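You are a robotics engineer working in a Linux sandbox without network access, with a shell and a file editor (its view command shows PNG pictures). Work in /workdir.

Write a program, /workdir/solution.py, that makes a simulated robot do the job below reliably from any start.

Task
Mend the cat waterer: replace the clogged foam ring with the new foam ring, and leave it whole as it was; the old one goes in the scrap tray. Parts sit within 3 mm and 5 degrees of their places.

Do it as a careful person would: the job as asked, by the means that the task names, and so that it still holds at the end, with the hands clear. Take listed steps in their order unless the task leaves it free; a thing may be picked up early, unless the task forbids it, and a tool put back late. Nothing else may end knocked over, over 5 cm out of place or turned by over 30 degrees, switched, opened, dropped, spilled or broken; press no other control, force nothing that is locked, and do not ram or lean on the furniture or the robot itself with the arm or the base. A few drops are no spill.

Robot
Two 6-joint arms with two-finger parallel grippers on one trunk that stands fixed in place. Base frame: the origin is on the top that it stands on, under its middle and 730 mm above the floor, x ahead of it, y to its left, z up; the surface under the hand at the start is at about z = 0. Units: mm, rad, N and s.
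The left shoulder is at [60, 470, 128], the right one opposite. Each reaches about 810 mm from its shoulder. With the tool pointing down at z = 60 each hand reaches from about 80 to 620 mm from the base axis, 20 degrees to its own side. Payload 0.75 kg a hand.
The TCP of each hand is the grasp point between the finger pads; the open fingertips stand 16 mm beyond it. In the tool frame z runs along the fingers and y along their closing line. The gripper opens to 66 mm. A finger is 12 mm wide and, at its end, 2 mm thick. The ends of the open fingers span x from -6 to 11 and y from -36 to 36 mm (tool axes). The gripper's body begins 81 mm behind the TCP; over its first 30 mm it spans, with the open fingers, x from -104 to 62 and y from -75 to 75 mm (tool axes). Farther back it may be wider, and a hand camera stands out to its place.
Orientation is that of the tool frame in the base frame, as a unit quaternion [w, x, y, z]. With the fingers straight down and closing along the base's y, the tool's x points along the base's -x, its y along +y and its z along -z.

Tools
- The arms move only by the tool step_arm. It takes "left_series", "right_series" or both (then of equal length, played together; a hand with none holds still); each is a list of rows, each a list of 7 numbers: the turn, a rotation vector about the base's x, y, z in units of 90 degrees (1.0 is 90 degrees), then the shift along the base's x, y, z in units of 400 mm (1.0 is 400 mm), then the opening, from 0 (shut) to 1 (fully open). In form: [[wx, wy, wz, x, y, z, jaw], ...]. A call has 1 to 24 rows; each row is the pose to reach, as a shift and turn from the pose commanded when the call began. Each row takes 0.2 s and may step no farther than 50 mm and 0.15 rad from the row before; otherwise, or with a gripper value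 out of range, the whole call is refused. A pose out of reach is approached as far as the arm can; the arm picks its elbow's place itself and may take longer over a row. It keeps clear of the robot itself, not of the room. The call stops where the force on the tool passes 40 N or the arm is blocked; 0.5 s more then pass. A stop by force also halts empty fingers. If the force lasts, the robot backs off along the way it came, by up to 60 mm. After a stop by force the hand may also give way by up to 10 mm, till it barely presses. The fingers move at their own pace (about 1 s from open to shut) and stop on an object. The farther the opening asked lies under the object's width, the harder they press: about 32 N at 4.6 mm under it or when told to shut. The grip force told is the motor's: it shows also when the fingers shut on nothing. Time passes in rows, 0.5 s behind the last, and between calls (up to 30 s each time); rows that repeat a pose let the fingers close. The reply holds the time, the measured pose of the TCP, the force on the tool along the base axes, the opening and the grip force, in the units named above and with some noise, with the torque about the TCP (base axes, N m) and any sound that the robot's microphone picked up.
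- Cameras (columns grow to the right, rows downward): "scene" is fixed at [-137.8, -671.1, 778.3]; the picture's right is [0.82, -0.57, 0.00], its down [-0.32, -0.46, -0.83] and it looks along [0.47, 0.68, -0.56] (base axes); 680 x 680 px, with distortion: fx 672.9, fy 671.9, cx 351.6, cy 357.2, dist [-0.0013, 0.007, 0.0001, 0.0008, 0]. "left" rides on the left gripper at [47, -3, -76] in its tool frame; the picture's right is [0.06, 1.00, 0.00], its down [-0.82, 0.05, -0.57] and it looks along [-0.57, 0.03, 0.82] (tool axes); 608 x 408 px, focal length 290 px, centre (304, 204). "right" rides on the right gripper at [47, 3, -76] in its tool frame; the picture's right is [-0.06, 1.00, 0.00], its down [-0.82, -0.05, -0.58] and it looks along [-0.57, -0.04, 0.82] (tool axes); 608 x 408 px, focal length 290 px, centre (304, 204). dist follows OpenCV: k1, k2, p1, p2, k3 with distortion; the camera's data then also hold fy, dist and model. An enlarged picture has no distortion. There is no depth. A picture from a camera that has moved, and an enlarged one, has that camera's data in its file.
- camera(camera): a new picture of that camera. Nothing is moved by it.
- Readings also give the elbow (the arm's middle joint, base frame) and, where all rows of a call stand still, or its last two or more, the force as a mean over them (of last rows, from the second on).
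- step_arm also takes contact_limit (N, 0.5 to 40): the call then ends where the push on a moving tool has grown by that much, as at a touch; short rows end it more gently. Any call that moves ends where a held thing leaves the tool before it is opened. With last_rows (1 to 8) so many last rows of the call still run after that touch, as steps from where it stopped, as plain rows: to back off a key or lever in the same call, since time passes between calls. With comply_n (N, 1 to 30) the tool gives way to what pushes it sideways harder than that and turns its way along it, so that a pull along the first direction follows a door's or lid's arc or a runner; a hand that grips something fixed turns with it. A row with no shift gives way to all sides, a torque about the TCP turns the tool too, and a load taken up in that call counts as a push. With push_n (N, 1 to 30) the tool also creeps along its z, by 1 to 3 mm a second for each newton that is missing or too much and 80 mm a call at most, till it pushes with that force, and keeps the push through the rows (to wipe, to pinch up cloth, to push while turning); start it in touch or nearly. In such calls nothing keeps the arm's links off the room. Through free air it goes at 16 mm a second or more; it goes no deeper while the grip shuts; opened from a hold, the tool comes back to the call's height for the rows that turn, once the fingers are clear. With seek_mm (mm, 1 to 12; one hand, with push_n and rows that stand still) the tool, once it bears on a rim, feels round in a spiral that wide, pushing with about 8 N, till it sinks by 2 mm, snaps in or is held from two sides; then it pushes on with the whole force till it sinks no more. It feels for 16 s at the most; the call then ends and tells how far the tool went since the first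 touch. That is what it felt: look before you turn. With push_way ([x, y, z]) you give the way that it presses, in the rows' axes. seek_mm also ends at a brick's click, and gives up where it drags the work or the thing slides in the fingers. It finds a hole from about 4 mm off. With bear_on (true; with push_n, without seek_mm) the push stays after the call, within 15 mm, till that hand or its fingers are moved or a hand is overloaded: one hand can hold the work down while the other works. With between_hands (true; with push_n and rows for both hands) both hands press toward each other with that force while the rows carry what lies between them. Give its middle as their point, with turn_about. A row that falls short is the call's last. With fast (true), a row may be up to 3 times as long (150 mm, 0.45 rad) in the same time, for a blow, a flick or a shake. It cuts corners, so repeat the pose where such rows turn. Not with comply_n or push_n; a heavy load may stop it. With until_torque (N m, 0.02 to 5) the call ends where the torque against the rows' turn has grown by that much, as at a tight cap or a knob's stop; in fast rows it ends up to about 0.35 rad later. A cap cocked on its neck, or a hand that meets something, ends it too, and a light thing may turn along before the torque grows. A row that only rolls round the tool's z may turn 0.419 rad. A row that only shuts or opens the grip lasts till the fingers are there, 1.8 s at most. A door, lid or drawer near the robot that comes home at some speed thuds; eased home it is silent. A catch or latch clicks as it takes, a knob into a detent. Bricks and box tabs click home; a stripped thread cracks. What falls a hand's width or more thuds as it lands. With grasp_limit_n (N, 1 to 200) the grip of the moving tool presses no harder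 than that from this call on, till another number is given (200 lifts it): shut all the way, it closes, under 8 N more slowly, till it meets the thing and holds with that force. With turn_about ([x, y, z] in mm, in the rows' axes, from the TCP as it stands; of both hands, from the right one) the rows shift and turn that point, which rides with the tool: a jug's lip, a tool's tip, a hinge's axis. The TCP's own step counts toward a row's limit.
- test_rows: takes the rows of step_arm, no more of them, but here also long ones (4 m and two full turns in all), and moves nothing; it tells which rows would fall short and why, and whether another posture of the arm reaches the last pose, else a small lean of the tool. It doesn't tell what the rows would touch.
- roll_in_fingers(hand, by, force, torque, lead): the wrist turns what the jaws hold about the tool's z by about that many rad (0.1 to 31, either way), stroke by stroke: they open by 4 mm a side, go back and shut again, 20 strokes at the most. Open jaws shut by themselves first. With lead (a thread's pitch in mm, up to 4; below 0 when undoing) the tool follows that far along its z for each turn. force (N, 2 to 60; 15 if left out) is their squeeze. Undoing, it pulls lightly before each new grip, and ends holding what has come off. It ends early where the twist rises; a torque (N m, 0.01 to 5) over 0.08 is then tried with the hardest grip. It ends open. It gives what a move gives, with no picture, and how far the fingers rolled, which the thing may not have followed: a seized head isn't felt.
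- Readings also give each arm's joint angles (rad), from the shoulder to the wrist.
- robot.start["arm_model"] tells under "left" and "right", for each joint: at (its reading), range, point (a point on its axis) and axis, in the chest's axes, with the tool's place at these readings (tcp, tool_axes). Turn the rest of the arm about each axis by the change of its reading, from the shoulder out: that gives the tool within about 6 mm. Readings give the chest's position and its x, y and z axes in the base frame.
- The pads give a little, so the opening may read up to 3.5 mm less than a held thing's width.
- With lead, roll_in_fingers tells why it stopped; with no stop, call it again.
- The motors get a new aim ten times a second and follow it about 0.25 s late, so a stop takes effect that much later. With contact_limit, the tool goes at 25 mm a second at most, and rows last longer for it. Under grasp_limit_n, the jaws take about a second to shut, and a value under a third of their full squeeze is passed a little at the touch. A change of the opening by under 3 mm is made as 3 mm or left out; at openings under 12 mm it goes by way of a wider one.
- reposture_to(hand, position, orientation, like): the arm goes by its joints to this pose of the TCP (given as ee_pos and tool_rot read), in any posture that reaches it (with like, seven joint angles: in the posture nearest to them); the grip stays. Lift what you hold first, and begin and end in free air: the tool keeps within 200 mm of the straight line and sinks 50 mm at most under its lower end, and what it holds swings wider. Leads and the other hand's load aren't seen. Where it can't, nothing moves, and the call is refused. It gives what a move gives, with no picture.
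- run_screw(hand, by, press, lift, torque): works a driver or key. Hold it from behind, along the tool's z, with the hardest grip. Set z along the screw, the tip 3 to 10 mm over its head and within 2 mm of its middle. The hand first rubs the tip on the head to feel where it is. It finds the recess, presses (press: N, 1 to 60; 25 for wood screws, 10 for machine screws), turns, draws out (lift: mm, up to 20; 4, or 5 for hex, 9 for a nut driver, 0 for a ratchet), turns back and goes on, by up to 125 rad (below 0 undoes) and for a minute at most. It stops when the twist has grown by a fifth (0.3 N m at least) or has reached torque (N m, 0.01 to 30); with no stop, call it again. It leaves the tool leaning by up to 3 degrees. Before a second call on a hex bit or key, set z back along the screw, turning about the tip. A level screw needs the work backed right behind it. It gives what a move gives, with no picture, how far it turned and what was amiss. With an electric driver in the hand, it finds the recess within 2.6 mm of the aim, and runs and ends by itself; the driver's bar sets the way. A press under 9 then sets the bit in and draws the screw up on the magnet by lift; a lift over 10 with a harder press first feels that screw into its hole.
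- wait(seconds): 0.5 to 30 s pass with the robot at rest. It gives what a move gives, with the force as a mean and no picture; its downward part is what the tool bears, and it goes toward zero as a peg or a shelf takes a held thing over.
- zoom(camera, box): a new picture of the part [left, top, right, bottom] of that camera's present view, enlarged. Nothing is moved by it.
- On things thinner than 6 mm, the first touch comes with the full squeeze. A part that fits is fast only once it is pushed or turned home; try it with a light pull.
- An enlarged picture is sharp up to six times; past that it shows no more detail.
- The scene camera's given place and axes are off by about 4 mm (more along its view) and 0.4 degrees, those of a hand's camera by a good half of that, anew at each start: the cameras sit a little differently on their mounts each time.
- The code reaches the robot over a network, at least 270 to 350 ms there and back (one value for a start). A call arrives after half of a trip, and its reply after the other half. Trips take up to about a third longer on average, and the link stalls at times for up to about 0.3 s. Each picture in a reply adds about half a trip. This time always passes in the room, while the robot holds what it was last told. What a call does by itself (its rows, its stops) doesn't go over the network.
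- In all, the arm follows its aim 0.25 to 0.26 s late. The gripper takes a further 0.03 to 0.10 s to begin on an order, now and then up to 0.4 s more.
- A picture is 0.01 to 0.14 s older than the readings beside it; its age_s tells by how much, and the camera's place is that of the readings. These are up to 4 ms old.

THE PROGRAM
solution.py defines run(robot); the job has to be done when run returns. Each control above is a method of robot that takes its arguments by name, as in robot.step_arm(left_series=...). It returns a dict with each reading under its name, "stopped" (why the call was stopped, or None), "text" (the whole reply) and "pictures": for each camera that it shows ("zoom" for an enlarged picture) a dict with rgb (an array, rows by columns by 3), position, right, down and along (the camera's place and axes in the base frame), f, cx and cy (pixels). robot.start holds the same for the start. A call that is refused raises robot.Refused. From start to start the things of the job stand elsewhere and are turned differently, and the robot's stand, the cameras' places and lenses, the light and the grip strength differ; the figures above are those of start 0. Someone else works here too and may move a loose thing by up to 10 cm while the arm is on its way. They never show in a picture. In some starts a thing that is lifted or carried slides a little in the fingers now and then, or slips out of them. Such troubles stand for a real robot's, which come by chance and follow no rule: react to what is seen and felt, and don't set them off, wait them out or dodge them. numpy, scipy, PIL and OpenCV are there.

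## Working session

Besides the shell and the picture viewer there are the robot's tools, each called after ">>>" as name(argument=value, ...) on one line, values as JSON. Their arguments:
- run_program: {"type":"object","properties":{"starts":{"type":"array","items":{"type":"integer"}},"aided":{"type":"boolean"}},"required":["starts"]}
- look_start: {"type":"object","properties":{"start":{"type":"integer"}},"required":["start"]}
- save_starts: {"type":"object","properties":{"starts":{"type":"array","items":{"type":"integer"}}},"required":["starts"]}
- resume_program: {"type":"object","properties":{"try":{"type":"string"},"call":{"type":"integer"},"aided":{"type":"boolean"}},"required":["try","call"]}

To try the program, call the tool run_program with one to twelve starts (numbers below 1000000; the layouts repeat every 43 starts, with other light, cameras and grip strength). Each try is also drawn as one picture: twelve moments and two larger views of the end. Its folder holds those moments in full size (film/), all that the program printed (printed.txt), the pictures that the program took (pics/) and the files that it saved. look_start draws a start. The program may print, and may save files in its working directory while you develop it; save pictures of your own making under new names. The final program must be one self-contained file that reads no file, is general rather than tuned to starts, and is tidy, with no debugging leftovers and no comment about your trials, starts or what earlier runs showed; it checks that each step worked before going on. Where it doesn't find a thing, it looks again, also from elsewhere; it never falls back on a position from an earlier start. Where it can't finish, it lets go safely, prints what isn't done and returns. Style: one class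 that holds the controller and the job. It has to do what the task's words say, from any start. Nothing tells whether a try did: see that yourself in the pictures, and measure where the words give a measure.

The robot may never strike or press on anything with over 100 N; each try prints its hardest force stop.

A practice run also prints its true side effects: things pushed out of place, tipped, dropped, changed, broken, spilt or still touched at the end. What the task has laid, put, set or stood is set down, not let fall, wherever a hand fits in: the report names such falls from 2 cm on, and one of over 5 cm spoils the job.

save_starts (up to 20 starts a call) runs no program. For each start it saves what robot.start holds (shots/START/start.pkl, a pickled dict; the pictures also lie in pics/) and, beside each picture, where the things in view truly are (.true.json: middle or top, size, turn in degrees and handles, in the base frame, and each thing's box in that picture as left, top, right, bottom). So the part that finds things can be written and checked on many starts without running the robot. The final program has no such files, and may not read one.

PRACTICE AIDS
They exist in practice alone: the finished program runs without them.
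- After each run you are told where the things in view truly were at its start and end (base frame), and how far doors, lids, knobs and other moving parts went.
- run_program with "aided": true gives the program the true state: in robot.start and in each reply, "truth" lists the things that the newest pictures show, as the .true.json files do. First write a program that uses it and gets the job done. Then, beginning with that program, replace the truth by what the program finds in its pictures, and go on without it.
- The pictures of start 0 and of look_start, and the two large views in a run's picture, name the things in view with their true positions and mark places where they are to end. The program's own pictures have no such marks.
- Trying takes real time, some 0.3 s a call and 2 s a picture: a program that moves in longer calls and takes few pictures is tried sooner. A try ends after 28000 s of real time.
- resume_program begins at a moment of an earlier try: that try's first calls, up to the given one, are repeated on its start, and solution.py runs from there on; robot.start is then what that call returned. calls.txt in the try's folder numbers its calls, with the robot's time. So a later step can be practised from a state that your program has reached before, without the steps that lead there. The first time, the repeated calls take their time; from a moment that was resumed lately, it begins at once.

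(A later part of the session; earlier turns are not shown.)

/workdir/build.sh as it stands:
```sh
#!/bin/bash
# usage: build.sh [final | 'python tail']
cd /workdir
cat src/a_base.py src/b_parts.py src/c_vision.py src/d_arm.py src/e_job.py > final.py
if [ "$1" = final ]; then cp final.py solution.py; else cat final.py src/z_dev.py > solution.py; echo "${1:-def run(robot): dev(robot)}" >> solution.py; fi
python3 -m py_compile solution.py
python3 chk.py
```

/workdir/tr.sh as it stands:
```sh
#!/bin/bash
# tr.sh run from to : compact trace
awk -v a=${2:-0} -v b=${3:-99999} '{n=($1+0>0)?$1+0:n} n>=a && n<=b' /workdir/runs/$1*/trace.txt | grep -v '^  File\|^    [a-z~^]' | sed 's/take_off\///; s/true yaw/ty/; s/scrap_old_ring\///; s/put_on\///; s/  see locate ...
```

>>> resume_program(try="053_start83", call=134)

```text
start 83: the program ran to its end; ended at 507 s after 58 calls; force stops 0; side effects: none; picture: runs/054_start83/film.png
truly, at the start (base frame, mm): new foam ring middle [255.0, 15.0, 25.0], turned 154.0 degrees; filter tray middle [360.0, 150.0, 77.0], turned -90.0 degrees; steel top middle [360.0, 150.0, 91.0], turned -90.0 degrees; riser tube middle [360.0, 150.0, 90.0], turned -90.0 degrees; flower spout middle [360.0, 150.0, 131.0], turned -90.0 degrees; scrap top [310.0, 420.0, 13.0], turned -90.0 degrees; scrap tray middle [310.0, 420.0, 22.0], turned -90.0 degrees; red shorts middle [304.0, -429.0, 34.0], its own corners (two of the hem, then the upper outer ends) [[258.0, -419.0, 1.0], [267.0, -548.0, 1.0], [371.0, -547.0, 5.0], [397.0, -399.0, 2.0]], the middle of its top edge [324.0, -505.0, 1.0], 18% lying open; address label middle [240.0, 660.0, 77.0], turned -90.0 degrees; waterer basin middle [360.0, 150.0, 44.0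], turned -90.0 degrees; label feeder middle [266.0, 660.0, 40.0], turned -90.0 degrees; grey project board middle [360.0, 150.0, 5.0], turned -90.0 degrees; toy fish middle [97.0, 615.0, 13.0], turned -5.0 degrees; pate can middle [-5.0, 615.0, 17.0], turned -90.0 degrees; treat box middle [98.0, 705.0, 18.0], turned -87.0 degrees
truly, at the end (base frame, mm): new foam ring middle [255.0, 15.0, 25.0], turned 154.0 degrees; filter tray middle [233.0, 276.0, 27.0], turned -90.0 degrees; carbon filter middle [101.0, 173.0, 14.0], turned -90.0 degrees; steel top middle [457.0, 316.0, 27.0], turned -89.0 degrees; cordless pump middle [360.0, 150.0, 38.0], turned -90.0 degrees; riser tube middle [409.0, 625.0, 44.0], turned 20.0 degrees; flower spout middle [441.0, 472.0, 23.0], turned -90.0 degrees; clogged foam ring middle [360.0, 150.0, 31.0], turned -90.0 degrees; scrap top [310.0, 420.0, 13.0], turned -90.0 degrees; label feeder middle [266.0, 660.0, 40.0], turned -90.0 degrees; address label middle [240.0, 660.0, 77.0], turned -90.0 degrees; scrap tray middle [310.0, 420.0, 22.0], turned -90.0 degrees; toy fish middle [97.0, 615.0, 13.0], turned -5.0 degrees; red shorts middle [304.0, -429.0, 34.0], its own corners (two of the hem, then the upper outer ends) [[258.0, -419.0, 1.0], [267.0, -548.0, 1.0], [371.0, -547.0, 5.0], [397.0, -399.0, 2.0]], the middle of its top edge [324.0, -505.0, 1.0], 18% lying open; treat box middle [98.0, 705.0, 18.0], turned -87.0 degrees; small brown carton back top flap middle [199.0, 890.0, 13.0], turned to 0.0 degrees (shut 90.0, open 0.0)
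truly, parts that move: small brown carton back top flap turns from 90 (shut) to 0 (open) degrees: 0 at the start, 0 to 0 on the way, 0 at the end; small brown carton right wall turns from 90 (shut) to 0 (open) degrees: 2 at the start, 2 to 2 on the way, 2 at the end; small brown carton back wall turns from 90 (shut) to 0 (open) degrees: 178 at the start, 178 to 178 on the way, 178 at the end; small brown carton right top flap turns from 90 (shut) to 0 (open) degrees: -0 at the start, -0 to -0 on the way, -0 at the end
The riser tube has fallen over.
The fingers met something on their way round the riser tube.
The riser tube has fallen over.
The waterer is mended.
calls 192 time 506.8
```

```bash
cd /workdir && ./build.sh && rm -rf src_055 && cp -r src src_055 && df -h /workdir | tail -1
```

```text
/dev/vda        252G  7.6G   74G  10% /
```

>>> run_program(starts=[89,90,91,92,93,94,95,96,97,98,99,100])

```text
start 89: the program ran to its end; ended at 671 s after 295 calls; force stops 0; side effects: none; picture: runs/055_start89/film.png
truly, at the start (base frame, mm): new foam ring middle [230.0, -92.0, 25.0], turned 138.0 degrees; filter tray middle [360.0, 150.0, 77.0], turned -90.0 degrees; steel top middle [360.0, 150.0, 91.0], turned -90.0 degrees; flower spout middle [360.0, 150.0, 131.0], turned -90.0 degrees; scrap top [310.0, 420.0, 13.0], turned -90.0 degrees; red shorts middle [304.0, -429.0, 34.0], its own corners (two of the hem, then the upper outer ends) [[258.0, -419.0, 1.0], [267.0, -548.0, 1.0], [371.0, -547.0, 5.0], [397.0, -399.0, 2.0]], the middle of its top edge [324.0, -505.0, 1.0], 18% lying open; scrap tray middle [310.0, 420.0, 22.0], turned -90.0 degrees; waterer basin middle [360.0, 150.0, 44.0], turned -90.0 degrees; grey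 project board middle [360.0, 150.0, 5.0], turned -90.0 degrees; address label middle [240.0, 660.0, 77.0], turned -90.0 degrees
truly, at the end (base frame, mm): filter tray middle [363.0, 149.0, 77.0], turned -90.0 degrees; carbon filter middle [363.0, 149.0, 77.0], turned -90.0 degrees; steel top middle [363.0, 149.0, 91.0], turned -90.0 degrees; flower spout middle [362.0, 150.0, 131.0], turned -90.0 degrees; clogged foam ring middle [310.0, 419.0, 29.0], turned -92.0 degrees; scrap top [310.0, 420.0, 13.0], turned -90.0 degrees; red shorts middle [304.0, -429.0, 34.0], its own corners (two of the hem, then the upper outer ends) [[258.0, -419.0, 1.0], [267.0, -548.0, 1.0], [371.0, -547.0, 5.0], [397.0, -399.0, 2.0]], the middle of its top edge [324.0, -505.0, 1.0], 18% lying open; scrap tray middle [310.0, 420.0, 22.0], turned -90.0 degrees; waterer basin middle [362.0, 150.0, 44.0], turned -92.0 degrees; grey project board middle [360.0, 150.0, 5.0], turned -90.0 degrees; address label middle [240.0, 660.0, 77.0], turned -90.0 degrees
The carbon filter is no longer where it was.
The waterer is mended.
calls 295 time 671.2

start 90: the program ran to its end; ended at 647 s after 280 calls; force stops 0; side effects: none; picture: runs/055_start90/film.png
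truly, at the start (base frame, mm): new foam ring middle [247.0, 18.0, 25.0], turned 178.0 degrees; filter tray middle [360.0, 150.0, 77.0], turned -90.0 degrees; carbon filter middle [360.0, 150.0, 77.0], turned -90.0 degrees; steel top middle [360.0, 150.0, 91.0], turned -90.0 degrees; riser tube middle [360.0, 150.0, 90.0], turned -90.0 degrees; flower spout middle [360.0, 150.0, 131.0], turned -90.0 degrees; scrap top [310.0, 420.0, 13.0], turned -90.0 degrees; red shorts middle [304.0, -429.0, 34.0], its own corners (two of the hem, then the upper outer ends) [[258.0, -419.0, 1.0], [267.0, -548.0, 1.0], [371.0, -547.0, 5.0], [397.0, -399.0, 2.0]], the middle of its top edge [324.0, -505.0, 1.0], 18% lying open; scrap tray middle [310.0, 420.0, 22.0], turned -90.0 degrees; address label middle [240.0, 660.0, 77.0], turned -90.0 degrees; label feeder middle [266.0, 660.0, 40.0], turned -90.0 degrees; waterer basin middle [360.0, 150.0, 44.0], turned -90.0 degrees; toy fish middle [97.0, 615.0, 13.0], turned -5.0 degrees; grey project board middle [360.0, 150.0, 5.0], turned -90.0 degrees
truly, at the end (base frame, mm): filter tray middle [360.0, 151.0, 77.0], turned -90.0 degrees; carbon filter middle [361.0, 151.0, 77.0], turned -90.0 degrees; steel top middle [362.0, 150.0, 91.0], turned -90.0 degrees; flower spout middle [360.0, 150.0, 131.0], turned -90.0 degrees; clogged foam ring middle [310.0, 420.0, 29.0], turned -90.0 degrees; scrap top [310.0, 420.0, 13.0], turned -90.0 degrees; red shorts middle [304.0, -429.0, 34.0], its own corners (two of the hem, then the upper outer ends) [[258.0, -419.0, 1.0], [267.0, -548.0, 1.0], [371.0, -547.0, 5.0], [397.0, -399.0, 2.0]], the middle of its top edge [324.0, -505.0, 1.0], 18% lying open; scrap tray middle [310.0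, 420.0, 22.0], turned -90.0 degrees; address label middle [240.0, 660.0, 77.0], turned -90.0 degrees; label feeder middle [266.0, 660.0, 40.0], turned -90.0 degrees; waterer basin middle [360.0, 150.0, 44.0], turned -90.0 degrees; toy fish middle [97.0, 615.0, 13.0], turned -5.0 degrees; grey project board middle [360.0, 150.0, 5.0], turned -90.0 degrees
truly, parts that move: small brown carton right top flap turns from 90 (shut) to 0 (open) degrees: -0 at the start, -0 to -0 on the way, -0 at the end; small brown carton back top flap turns from 90 (shut) to 0 (open) degrees: 0 at the start, 0 to 0 on the way, 0 at the end; small brown carton back wall turns from 90 (shut) to 0 (open) degrees: 178 at the start, 178 to 178 on the way, 178 at the end
The waterer is mended.
calls 280 time 646.7

start 91: the program ran to its end; ended at 653 s after 289 calls; force stops 0; side effects: none; picture: runs/055_start91/film.png
truly, at the start (base frame, mm): new foam ring middle [232.0, -107.0, 25.0], turned 72.0 degrees; filter tray middle [360.0, 150.0, 77.0], turned -90.0 degrees; carbon filter middle [360.0, 150.0, 77.0], turned -90.0 degrees; steel top middle [360.0, 150.0, 91.0], turned -90.0 degrees; flower spout middle [360.0, 150.0, 131.0], turned -90.0 degrees; scrap top [310.0, 420.0, 13.0], turned -90.0 degrees; red shorts middle [304.0, -429.0, 34.0], its own corners (two of the hem, then the upper outer ends) [[258.0, -419.0, 1.0], [267.0, -548.0, 1.0], [371.0, -547.0, 5.0], [397.0, -399.0, 2.0]], the middle of its top edge [324.0, -505.0, 1.0], 18% lying open; scrap tray middle [310.0, 420.0, 22.0], turned -90.0 degrees; waterer basin middle [360.0, 150.0, 44.0], turned -90.0 degrees; grey project board middle [360.0, 150.0, 5.0], turned -90.0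 degrees; address label middle [240.0, 660.0, 77.0], turned -90.0 degrees
truly, at the end (base frame, mm): filter tray middle [361.0, 150.0, 77.0], turned -89.0 degrees; carbon filter middle [362.0, 151.0, 77.0], turned -90.0 degrees; steel top middle [361.0, 151.0, 91.0], turned -90.0 degrees; flower spout middle [360.0, 151.0, 131.0], turned -90.0 degrees; clogged foam ring middle [309.0, 419.0, 29.0], turned -93.0 degrees; scrap top [310.0, 420.0, 13.0], turned -90.0 degrees; red shorts middle [304.0, -429.0, 34.0], its own corners (two of the hem, then the upper outer ends) [[258.0, -419.0, 1.0], [267.0, -548.0, 1.0], [371.0, -547.0, 5.0], [397.0, -399.0, 2.0]], the middle of its top edge [324.0, -505.0, 1.0], 18% lying open; scrap tray middle [310.0, 420.0, 22.0], turned -90.0 degrees; waterer basin middle [360.0, 151.0, 44.0], turned -90.0 degrees; grey project board middle [360.0, 150.0, 5.0], turned -90.0 degrees; address label middle [240.0, 660.0, 77.0], turned -90.0 degrees
The waterer is mended.
calls 289 time 652.9

start 92: the program ran to its end; ended at 667 s after 298 calls; force stops 0; side effects: none; picture: runs/055_start92/film.png
truly, at the start (base frame, mm): new foam ring middle [287.0, -36.0, 25.0], turned 100.0 degrees; filter tray middle [360.0, 200.0, 77.0], turned -90.0 degrees; carbon filter middle [360.0, 200.0, 77.0], turned -90.0 degrees; steel top middle [360.0, 200.0, 91.0], turned -90.0 degrees; riser tube middle [360.0, 200.0, 90.0], turned -90.0 degrees; flower spout middle [360.0, 200.0, 131.0], turned -90.0 degrees; scrap top [310.0, 470.0, 13.0], turned -90.0 degrees; red shorts middle [304.0, -379.0, 34.0], its own corners (two of the hem, then the upper outer ends) [[258.0, -369.0, 1.0], [267.0, -498.0,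 1.0], [371.0, -497.0, 5.0], [397.0, -349.0, 2.0]], the middle of its top edge [324.0, -455.0, 1.0], 18% lying open; scrap tray middle [310.0, 470.0, 22.0], turned -90.0 degrees; waterer basin middle [360.0, 200.0, 44.0], turned -90.0 degrees; grey project board middle [360.0, 200.0, 5.0], turned -90.0 degrees; cat waterer leaflet middle [657.0, 200.0, 133.0], turned -90.0 degrees; address label middle [240.0, 710.0, 77.0], turned -90.0 degrees; label feeder middle [266.0, 710.0, 40.0], turned -90.0 degrees
truly, at the end (base frame, mm): filter tray middle [361.0, 200.0, 77.0], turned -90.0 degrees; carbon filter middle [362.0, 201.0, 77.0], turned -90.0 degrees; steel top middle [361.0, 200.0, 91.0], turned -90.0 degrees; flower spout middle [360.0, 200.0, 131.0], turned -90.0 degrees; clogged foam ring middle [309.0, 470.0, 29.0], turned -90.0 degrees; scrap top [310.0, 470.0, 13.0], turned -90.0 degrees; red shorts middle [304.0, -379.0, 34.0], its own corners (two of the hem, then the upper outer ends) [[258.0, -369.0, 1.0], [267.0, -498.0, 1.0], [371.0, -497.0, 5.0], [397.0, -349.0, 2.0]], the middle of its top edge [324.0, -455.0, 1.0], 18% lying open; scrap tray middle [310.0, 470.0, 22.0], turned -90.0 degrees; waterer basin middle [360.0, 200.0, 44.0], turned -90.0 degrees; grey project board middle [360.0, 200.0, 5.0], turned -90.0 degrees; cat waterer leaflet middle [657.0, 200.0, 133.0], turned -90.0 degrees; address label middle [240.0, 710.0, 77.0], turned -90.0 degrees; label feeder middle [266.0, 710.0, 40.0], turned -90.0 degrees
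The waterer is mended.
calls 298 time 666.7

start 93: the program ran to its end; ended at 703 s after 310 calls; force stops 0; side effects: none; picture: runs/055_start93/film.png
truly, at the start (base frame, mm): new foam ring middle [245.0, -12.0, 25.0], turned -108.0 degrees; filter tray middle [360.0, 150.0, 77.0], turned -90.0 degrees; steel top middle [360.0, 150.0, 91.0], turned -90.0 degrees; flower spout middle [360.0, 150.0, 131.0], turned -90.0 degrees; scrap top [310.0, 420.0, 13.0], turned -90.0 degrees; red shorts middle [304.0, -429.0, 34.0], its own corners (two of the hem, then the upper outer ends) [[258.0, -419.0, 1.0], [267.0, -548.0, 1.0], [371.0, -547.0, 5.0], [397.0, -399.0, 2.0]], the middle of its top edge [324.0, -505.0, 1.0], 18% lying open; scrap tray middle [310.0, 420.0, 22.0], turned -90.0 degrees; address label middle [240.0, 660.0, 77.0], turned -90.0 degrees; label feeder middle [266.0, 660.0, 40.0], turned -90.0 degrees; waterer basin middle [360.0, 150.0, 44.0], turned -90.0 degrees; grey project board middle [360.0, 150.0, 5.0], turned -90.0 degrees; toy fish middle [97.0, 615.0, 13.0], turned -5.0 degrees
truly, at the end (base frame, mm): filter tray middle [360.0, 151.0, 77.0], turned -91.0 degrees; carbon filter middle [362.0, 151.0, 77.0], turned -90.0 degrees; steel top middle [362.0, 150.0, 91.0], turned -90.0 degrees; flower spout middle [360.0, 151.0, 131.0], turned -90.0 degrees; clogged foam ring middle [310.0, 421.0, 29.0], turned -89.0 degrees; scrap top [310.0, 420.0, 13.0], turned -90.0 degrees; red shorts middle [304.0, -429.0, 34.0], its own corners (two of the hem, then the upper outer ends) [[258.0, -419.0, 1.0], [267.0, -548.0, 1.0], [371.0, -547.0, 5.0], [397.0, -399.0, 2.0]], the middle of its top edge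 [324.0, -505.0, 1.0], 18% lying open; scrap tray middle [310.0, 420.0, 22.0], turned -90.0 degrees; address label middle [240.0, 660.0, 77.0], turned -90.0 degrees; label feeder middle [266.0, 660.0, 40.0], turned -90.0 degrees; waterer basin middle [360.0, 151.0, 44.0], turned -90.0 degrees; grey project board middle [360.0, 150.0, 5.0], turned -90.0 degrees
The flower spout slipped from the fingers.
The steel top slipped from the fingers.
The waterer is mended.
calls 310 time 702.6

start 94: the program ran to its end; ended at 674 s after 305 calls; force stops 0; side effects: none; picture: runs/055_start94/film.png
truly, at the start (base frame, mm): new foam ring middle [281.0, -93.0, 25.0], turned -105.0 degrees; filter tray middle [360.0, 150.0, 77.0], turned -90.0 degrees; carbon filter middle [360.0, 150.0, 77.0], turned -90.0 degrees; steel top middle [360.0, 150.0, 91.0], turned -90.0 degrees; riser tube middle [360.0, 150.0, 90.0], turned -90.0 degrees; flower spout middle [360.0, 150.0, 131.0], turned -90.0 degrees; scrap top [310.0, 420.0, 13.0], turned -90.0 degrees; red shorts middle [304.0, -429.0, 34.0], its own corners (two of the hem, then the upper outer ends) [[258.0, -419.0, 1.0], [267.0, -548.0, 1.0], [371.0, -547.0, 5.0], [397.0, -399.0, 2.0]], the middle of its top edge [324.0, -505.0, 1.0], 18% lying open; waterer basin middle [360.0, 150.0, 44.0], turned -90.0 degrees; scrap tray middle [310.0, 420.0, 22.0], turned -90.0 degrees; grey project board middle [360.0, 150.0, 5.0], turned -90.0 degrees; address label middle [240.0, 660.0, 77.0], turned -90.0 degrees
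truly, at the end (base frame, mm): filter tray middle [360.0, 150.0, 77.0], turned -90.0 degrees; carbon filter middle [361.0, 151.0, 77.0], turned -90.0 degrees; steel top middle [362.0, 151.0, 91.0], turned -90.0 degrees; riser tube middle [360.0, 150.0, 90.0], turned -93.0 degrees; flower spout middle [360.0, 150.0, 131.0], turned -90.0 degrees; clogged foam ring middle [309.0, 420.0, 29.0], turned -95.0 degrees; scrap top [310.0, 420.0, 13.0], turned -90.0 degrees; red shorts middle [304.0, -429.0, 34.0], its own corners (two of the hem, then the upper outer ends) [[258.0, -419.0, 1.0], [267.0, -548.0, 1.0], [371.0, -547.0, 5.0], [397.0, -399.0, 2.0]], the middle of its top edge [324.0, -505.0, 1.0], 18% lying open; waterer basin middle [360.0, 150.0, 44.0], turned -90.0 degrees; scrap tray middle [310.0, 420.0, 22.0], turned -90.0 degrees; grey project board middle [360.0, 150.0, 5.0], turned -90.0 degrees; address label middle [240.0, 660.0, 77.0], turned -90.0 degrees
The waterer is mended.
calls 305 time 674.2

start 95: the program ran to its end; ended at 683 s after 304 calls; force stops 0; side effects: none; picture: runs/055_start95/film.png
truly, at the start (base frame, mm): new foam ring middle [262.0, -53.0, 25.0], turned -179.0 degrees; filter tray middle [360.0, 150.0, 77.0], turned -90.0 degrees; carbon filter middle [360.0, 150.0, 77.0], turned -90.0 degrees; steel top middle [360.0, 150.0, 91.0], turned -90.0 degrees; riser tube middle [360.0, 150.0, 90.0], turned -90.0 degrees; flower spout middle [360.0, 150.0, 131.0], turned -90.0 degrees; scrap top [310.0, 420.0, 13.0], turned -90.0 degrees; red shorts middle [304.0, -429.0, 34.0], its own corners (two of the hem, then the upper outer ends) [[258.0, -419.0, 1.0], [267.0, -548.0, 1.0], [371.0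, -547.0, 5.0], [397.0, -399.0, 2.0]], the middle of its top edge [324.0, -505.0, 1.0], 18% lying open; waterer basin middle [360.0, 150.0, 44.0], turned -90.0 degrees; scrap tray middle [310.0, 420.0, 22.0], turned -90.0 degrees; grey project board middle [360.0, 150.0, 5.0], turned -90.0 degrees; address label middle [240.0, 660.0, 77.0], turned -90.0 degrees; cat waterer leaflet middle [657.0, 150.0, 133.0], turned -90.0 degrees
truly, at the end (base frame, mm): filter tray middle [361.0, 151.0, 77.0], turned -91.0 degrees; carbon filter middle [362.0, 151.0, 77.0], turned -90.0 degrees; steel top middle [363.0, 151.0, 91.0], turned -90.0 degrees; riser tube middle [361.0, 151.0, 90.0], turned -96.0 degrees; flower spout middle [361.0, 151.0, 131.0], turned -90.0 degrees; clogged foam ring middle [312.0, 425.0, 29.0], turned -94.0 degrees; scrap top [310.0, 420.0, 13.0], turned -90.0 degrees; red shorts middle [304.0, -429.0, 34.0], its own corners (two of the hem, then the upper outer ends) [[258.0, -419.0, 1.0], [267.0, -548.0, 1.0], [371.0, -547.0, 5.0], [397.0, -399.0, 2.0]], the middle of its top edge [324.0, -505.0, 1.0], 18% lying open; waterer basin middle [361.0, 151.0, 44.0], turned -90.0 degrees; scrap tray middle [310.0, 420.0, 22.0], turned -90.0 degrees; grey project board middle [360.0, 150.0, 5.0], turned -90.0 degrees; cat waterer leaflet middle [657.0, 150.0, 133.0], turned -90.0 degrees; address label middle [240.0, 660.0, 77.0], turned -90.0 degrees
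truly, parts that move: small brown carton right top flap turns from 90 (shut) to 0 (open) degrees: -0 at the start, -0 to -0 on the way, -0 at the end; small brown carton back top flap turns from 90 (shut) to 0 (open) degrees: 0 at the start, 0 to 0 on the way, 0 at the end
The waterer is mended.
calls 304 time 683.3

start 96: the program ran to its end; ended at 754 s after 347 calls; force stops 0; side effects: none; picture: runs/055_start96/film.png
truly, at the start (base frame, mm): new foam ring middle [248.0, -3.0, 25.0], turned 36.0 degrees; filter tray middle [360.0, 200.0, 77.0], turned -90.0 degrees; carbon filter middle [360.0, 200.0, 77.0], turned -90.0 degrees; steel top middle [360.0, 200.0, 91.0], turned -90.0 degrees; riser tube middle [360.0, 200.0, 90.0], turned -90.0 degrees; flower spout middle [360.0, 200.0, 131.0], turned -90.0 degrees; scrap top [310.0, 470.0, 13.0], turned -90.0 degrees; scrap tray middle [310.0, 470.0, 22.0], turned -90.0 degrees; red shorts middle [304.0, -379.0, 34.0], its own corners (two of the hem, then the upper outer ends) [[258.0, -369.0, 1.0], [267.0, -498.0, 1.0], [371.0, -497.0, 5.0], [397.0, -349.0, 2.0]], the middle of its top edge [324.0, -455.0, 1.0], 18% lying open; waterer basin middle [360.0, 200.0, 44.0], turned -90.0 degrees; grey project board middle [360.0, 200.0, 5.0], turned -90.0 degrees; address label middle [240.0, 710.0, 77.0], turned -90.0 degrees; label feeder middle [266.0, 710.0, 40.0], turned -90.0 degrees; toy fish middle [97.0, 665.0, 13.0], turned -5.0 degrees; cat waterer leaflet middle [657.0, 200.0, 133.0], turned -90.0 degrees
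truly, at the end (base frame, mm): filter tray middle [360.0, 201.0, 77.0], turned -90.0 degrees; carbon filter middle [360.0, 201.0, 77.0], turned -90.0 degrees; steel top middle [360.0, 202.0, 91.0], turned -90.0 degrees; flower spout middle [359.0, 202.0, 131.0], turned -90.0 degrees; clogged foam ring middle [311.0, 470.0, 29.0], turned -92.0 degrees; scrap top [310.0, 470.0, 13.0], turned -90.0 degrees; scrap tray middle [310.0, 470.0, 22.0], turned -90.0 degrees; red shorts middle [304.0, -379.0, 34.0], its own corners (two of the hem, then the upper outer ends) [[258.0, -369.0, 1.0], [267.0, -498.0, 1.0], [371.0, -497.0, 5.0], [397.0, -349.0, 2.0]], the middle of its top edge [324.0, -455.0, 1.0], 18% lying open; waterer basin middle [359.0, 202.0, 44.0], turned -91.0 degrees; grey project board middle [360.0, 200.0, 5.0], turned -90.0 degrees; address label middle [240.0, 710.0, 77.0], turned -90.0 degrees; label feeder middle [266.0, 710.0, 40.0], turned -90.0 degrees; toy fish middle [97.0, 665.0, 13.0], turned -5.0 degrees; cat waterer leaflet middle [657.0, 200.0, 133.0], turned -90.0 degrees
The waterer is mended.
calls 347 time 753.6

start 97: the program ran to its end; ended at 662 s after 296 calls; force stops 0; side effects: none; picture: runs/055_start97/film.png
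truly, at the start (base frame, mm): new foam ring middle [256.0, -46.0, 25.0], turned 41.0 degrees; filter tray middle [360.0, 200.0, 77.0], turned -90.0 degrees; carbon filter middle [360.0, 200.0, 77.0], turned -90.0 degrees; steel top middle [360.0, 200.0, 91.0], turned -90.0 degrees; riser tube middle [360.0, 200.0, 90.0], turned -90.0 degrees; flower spout middle [360.0, 200.0, 131.0], turned -90.0 degrees; scrap top [310.0, 470.0, 13.0], turned -90.0 degrees; red shorts middle [304.0, -379.0, 34.0], its own corners (two of the hem, then the upper outer ends) [[258.0, -369.0, 1.0], [267.0, -498.0, 1.0], [371.0, -497.0, 5.0], [397.0, -349.0, 2.0]], the middle of its top edge [324.0, -455.0, 1.0], 18% lying open; scrap tray middle [310.0, 470.0, 22.0], turned -90.0 degrees; address label middle [240.0, 710.0, 77.0], turned -90.0 degrees; waterer basin middle [360.0, 200.0, 44.0], turned -90.0 degrees; label feeder middle [266.0, 710.0, 40.0], turned -90.0 degrees; grey project board middle [360.0, 200.0, 5.0], turned -90.0 degrees
truly, at the end (base frame, mm): filter tray middle [361.0, 199.0, 77.0], turned -91.0 degrees; carbon filter middle [361.0, 200.0, 77.0], turned -82.0 degrees; steel top middle [361.0, 200.0, 91.0], turned -90.0 degrees; flower spout middle [360.0, 200.0, 131.0], turned -90.0 degrees; clogged foam ring middle [309.0, 468.0, 29.0], turned -91.0 degrees; scrap top [310.0, 470.0, 13.0], turned -90.0 degrees; red shorts middle [304.0, -379.0, 34.0], its own corners (two of the hem, then the upper outer ends) [[258.0, -369.0, 1.0], [267.0, -498.0, 1.0], [371.0, -497.0, 5.0], [397.0, -349.0, 2.0]], the middle of its top edge [324.0, -455.0, 1.0], 18% lying open; scrap tray middle [310.0, 470.0, 22.0], turned -90.0 degrees; address label middle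 [240.0, 710.0, 77.0], turned -90.0 degrees; waterer basin middle [360.0, 200.0, 44.0], turned -90.0 degrees; label feeder middle [266.0, 710.0, 40.0], turned -90.0 degrees; grey project board middle [360.0, 200.0, 5.0], turned -90.0 degrees
The waterer is mended.
calls 296 time 661.4

start 98: the program ran to its end; ended at 664 s after 288 calls; force stops 0; side effects: none; picture: runs/055_start98/film.png
truly, at the start (base frame, mm): new foam ring middle [218.0, -67.0, 25.0], turned -110.0 degrees; filter tray middle [360.0, 150.0, 77.0], turned -90.0 degrees; carbon filter middle [360.0, 150.0, 77.0], turned -90.0 degrees; steel top middle [360.0, 150.0, 91.0], turned -90.0 degrees; riser tube middle [360.0, 150.0, 90.0], turned -90.0 degrees; flower spout middle [360.0, 150.0, 131.0], turned -90.0 degrees; scrap top [310.0, 420.0, 13.0], turned -90.0 degrees; red shorts middle [304.0, -429.0, 34.0], its own corners (two of the hem, then the upper outer ends) [[258.0, -419.0, 1.0], [267.0, -548.0, 1.0], [371.0, -547.0, 5.0], [397.0, -399.0, 2.0]], the middle of its top edge [324.0, -505.0, 1.0], 18% lying open; scrap tray middle [310.0, 420.0, 22.0], turned -90.0 degrees; waterer basin middle [360.0, 150.0, 44.0], turned -90.0 degrees; grey project board middle [360.0, 150.0, 5.0], turned -90.0 degrees; address label middle [240.0, 660.0, 77.0], turned -90.0 degrees; label feeder middle [266.0, 660.0, 40.0], turned -90.0 degrees
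truly, at the end (base frame, mm): filter tray middle [360.0, 150.0, 77.0], turned -90.0 degrees; carbon filter middle [360.0, 149.0, 77.0], turned -90.0 degrees; steel top middle [360.0, 150.0, 91.0], turned -90.0 degrees; flower spout middle [360.0, 150.0, 131.0], turned -90.0 degrees; clogged foam ring middle [310.0, 418.0, 29.0], turned -90.0 degrees; scrap top [310.0, 420.0, 13.0], turned -90.0 degrees; red shorts middle [304.0, -429.0, 34.0], its own corners (two of the hem, then the upper outer ends) [[258.0, -419.0, 1.0], [267.0, -548.0, 1.0], [371.0, -547.0, 5.0], [397.0, -399.0, 2.0]], the middle of its top edge [324.0, -505.0, 1.0], 18% lying open; scrap tray middle [310.0, 420.0, 22.0], turned -90.0 degrees; waterer basin middle [360.0, 150.0, 44.0], turned -90.0 degrees; grey project board middle [360.0, 150.0, 5.0], turned -90.0 degrees; address label middle [240.0, 660.0, 77.0], turned -90.0 degrees; label feeder middle [266.0, 660.0, 40.0], turned -90.0 degrees
The waterer is mended.
calls 288 time 664.0

start 99: the program ran to its end; ended at 743 s after 337 calls; force stops 0; side effects: none; picture: runs/055_start99/film.png
truly, at the start (base frame, mm): new foam ring middle [267.0, -130.0, 25.0], turned 88.0 degrees; filter tray middle [360.0, 150.0, 77.0], turned -90.0 degrees; carbon filter middle [360.0, 150.0, 77.0], turned -90.0 degrees; steel top middle [360.0, 150.0, 91.0], turned -90.0 degrees; riser tube middle [360.0, 150.0, 90.0], turned -90.0 degrees; flower spout middle [360.0, 150.0, 131.0], turned -90.0 degrees; scrap top [310.0, 420.0, 13.0], turned -90.0 degrees; red shorts middle [304.0, -429.0, 34.0], its own corners (two of the hem, then the upper outer ends) [[258.0, -419.0, 1.0], [267.0, -548.0, 1.0], [371.0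, -547.0, 5.0], [397.0, -399.0, 2.0]], the middle of its top edge [324.0, -505.0, 1.0], 18% lying open; scrap tray middle [310.0, 420.0, 22.0], turned -90.0 degrees; address label middle [240.0, 660.0, 77.0], turned -90.0 degrees; label feeder middle [266.0, 660.0, 40.0], turned -90.0 degrees; waterer basin middle [360.0, 150.0, 44.0], turned -90.0 degrees; grey project board middle [360.0, 150.0, 5.0], turned -90.0 degrees; toy fish middle [97.0, 615.0, 13.0], turned -5.0 degrees
truly, at the end (base frame, mm): filter tray middle [361.0, 152.0, 77.0], turned -90.0 degrees; carbon filter middle [362.0, 152.0, 77.0], turned -90.0 degrees; steel top middle [362.0, 151.0, 91.0], turned -90.0 degrees; riser tube middle [362.0, 152.0, 90.0], turned -90.0 degrees; flower spout middle [362.0, 152.0, 131.0], turned -90.0 degrees; clogged foam ring middle [309.0, 418.0, 29.0], turned -92.0 degrees; scrap top [310.0, 420.0, 13.0], turned -90.0 degrees; red shorts middle [304.0, -429.0, 34.0], its own corners (two of the hem, then the upper outer ends) [[258.0, -419.0, 1.0], [267.0, -548.0, 1.0], [371.0, -547.0, 5.0], [397.0, -399.0, 2.0]], the middle of its top edge [324.0, -505.0, 1.0], 18% lying open; scrap tray middle [310.0, 420.0, 22.0], turned -90.0 degrees; address label middle [240.0, 660.0, 77.0], turned -90.0 degrees; label feeder middle [266.0, 660.0, 40.0], turned -90.0 degrees; waterer basin middle [362.0, 152.0, 44.0], turned -91.0 degrees; grey project board middle [360.0, 150.0, 5.0], turned -90.0 degrees; toy fish middle [97.0, 615.0, 13.0], turned -5.0 degrees
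The filter tray slipped from the fingers.
The steel top is no longer where it was.
The waterer is mended.
calls 337 time 743.1

start 100: the program ran to its end; ended at 690 s after 300 calls; force stops 0; side effects: none; picture: runs/055_start100/film.png
truly, at the start (base frame, mm): new foam ring middle [230.0, -17.0, 25.0], turned 158.0 degrees; filter tray middle [360.0, 150.0, 77.0], turned -90.0 degrees; steel top middle [360.0, 150.0, 91.0], turned -90.0 degrees; flower spout middle [360.0, 150.0, 131.0], turned -90.0 degrees; scrap top [310.0, 420.0, 13.0], turned -90.0 degrees; red shorts middle [304.0, -429.0, 34.0], its own corners (two of the hem, then the upper outer ends) [[258.0, -419.0, 1.0], [267.0, -548.0, 1.0], [371.0, -547.0, 5.0], [397.0, -399.0, 2.0]], the middle of its top edge [324.0, -505.0, 1.0], 18% lying open; scrap tray middle [310.0, 420.0, 22.0], turned -90.0 degrees; address label middle [240.0, 660.0, 77.0], turned -90.0 degrees; label feeder middle [266.0, 660.0, 40.0], turned -90.0 degrees; waterer basin middle [360.0, 150.0, 44.0], turned -90.0 degrees; grey project board middle [360.0, 150.0, 5.0], turned -90.0 degrees; toy fish middle [97.0, 615.0, 13.0], turned -5.0 degrees
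truly, at the end (base frame, mm): filter tray middle [360.0, 150.0, 77.0], turned -90.0 degrees; carbon filter middle [360.0, 150.0, 77.0], turned -90.0 degrees; steel top middle [361.0, 149.0, 91.0], turned -90.0 degrees; flower spout middle [360.0, 150.0, 131.0], turned -90.0 degrees; clogged foam ring middle [312.0, 419.0, 29.0], turned -92.0 degrees; scrap top [310.0, 420.0, 13.0], turned -90.0 degrees; red shorts middle [304.0, -429.0, 34.0], its own corners (two of the hem, then the upper outer ends) [[258.0, -419.0, 1.0], [267.0, -548.0, 1.0], [371.0, -547.0, 5.0], [397.0, -399.0, 2.0]], the middle of its top edge [324.0, -505.0, 1.0], 18% lying open; scrap tray middle [310.0, 420.0, 22.0], turned -90.0 degrees; address label middle [240.0, 660.0, 77.0], turned -90.0 degrees; label feeder middle [266.0, 660.0, 40.0], turned -90.0 degrees; waterer basin middle [360.0, 150.0, 44.0], turned -90.0 degrees; grey project board middle [360.0, 150.0, 5.0], turned -90.0 degrees; toy fish middle [97.0, 615.0, 13.0], turned -5.0 degrees
truly, parts that move: small brown carton back wall turns from 90 (shut) to 0 (open) degrees: 178 at the start, 178 to 178 on the way, 178 at the end
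The waterer is mended.
calls 300 time 690.1
```

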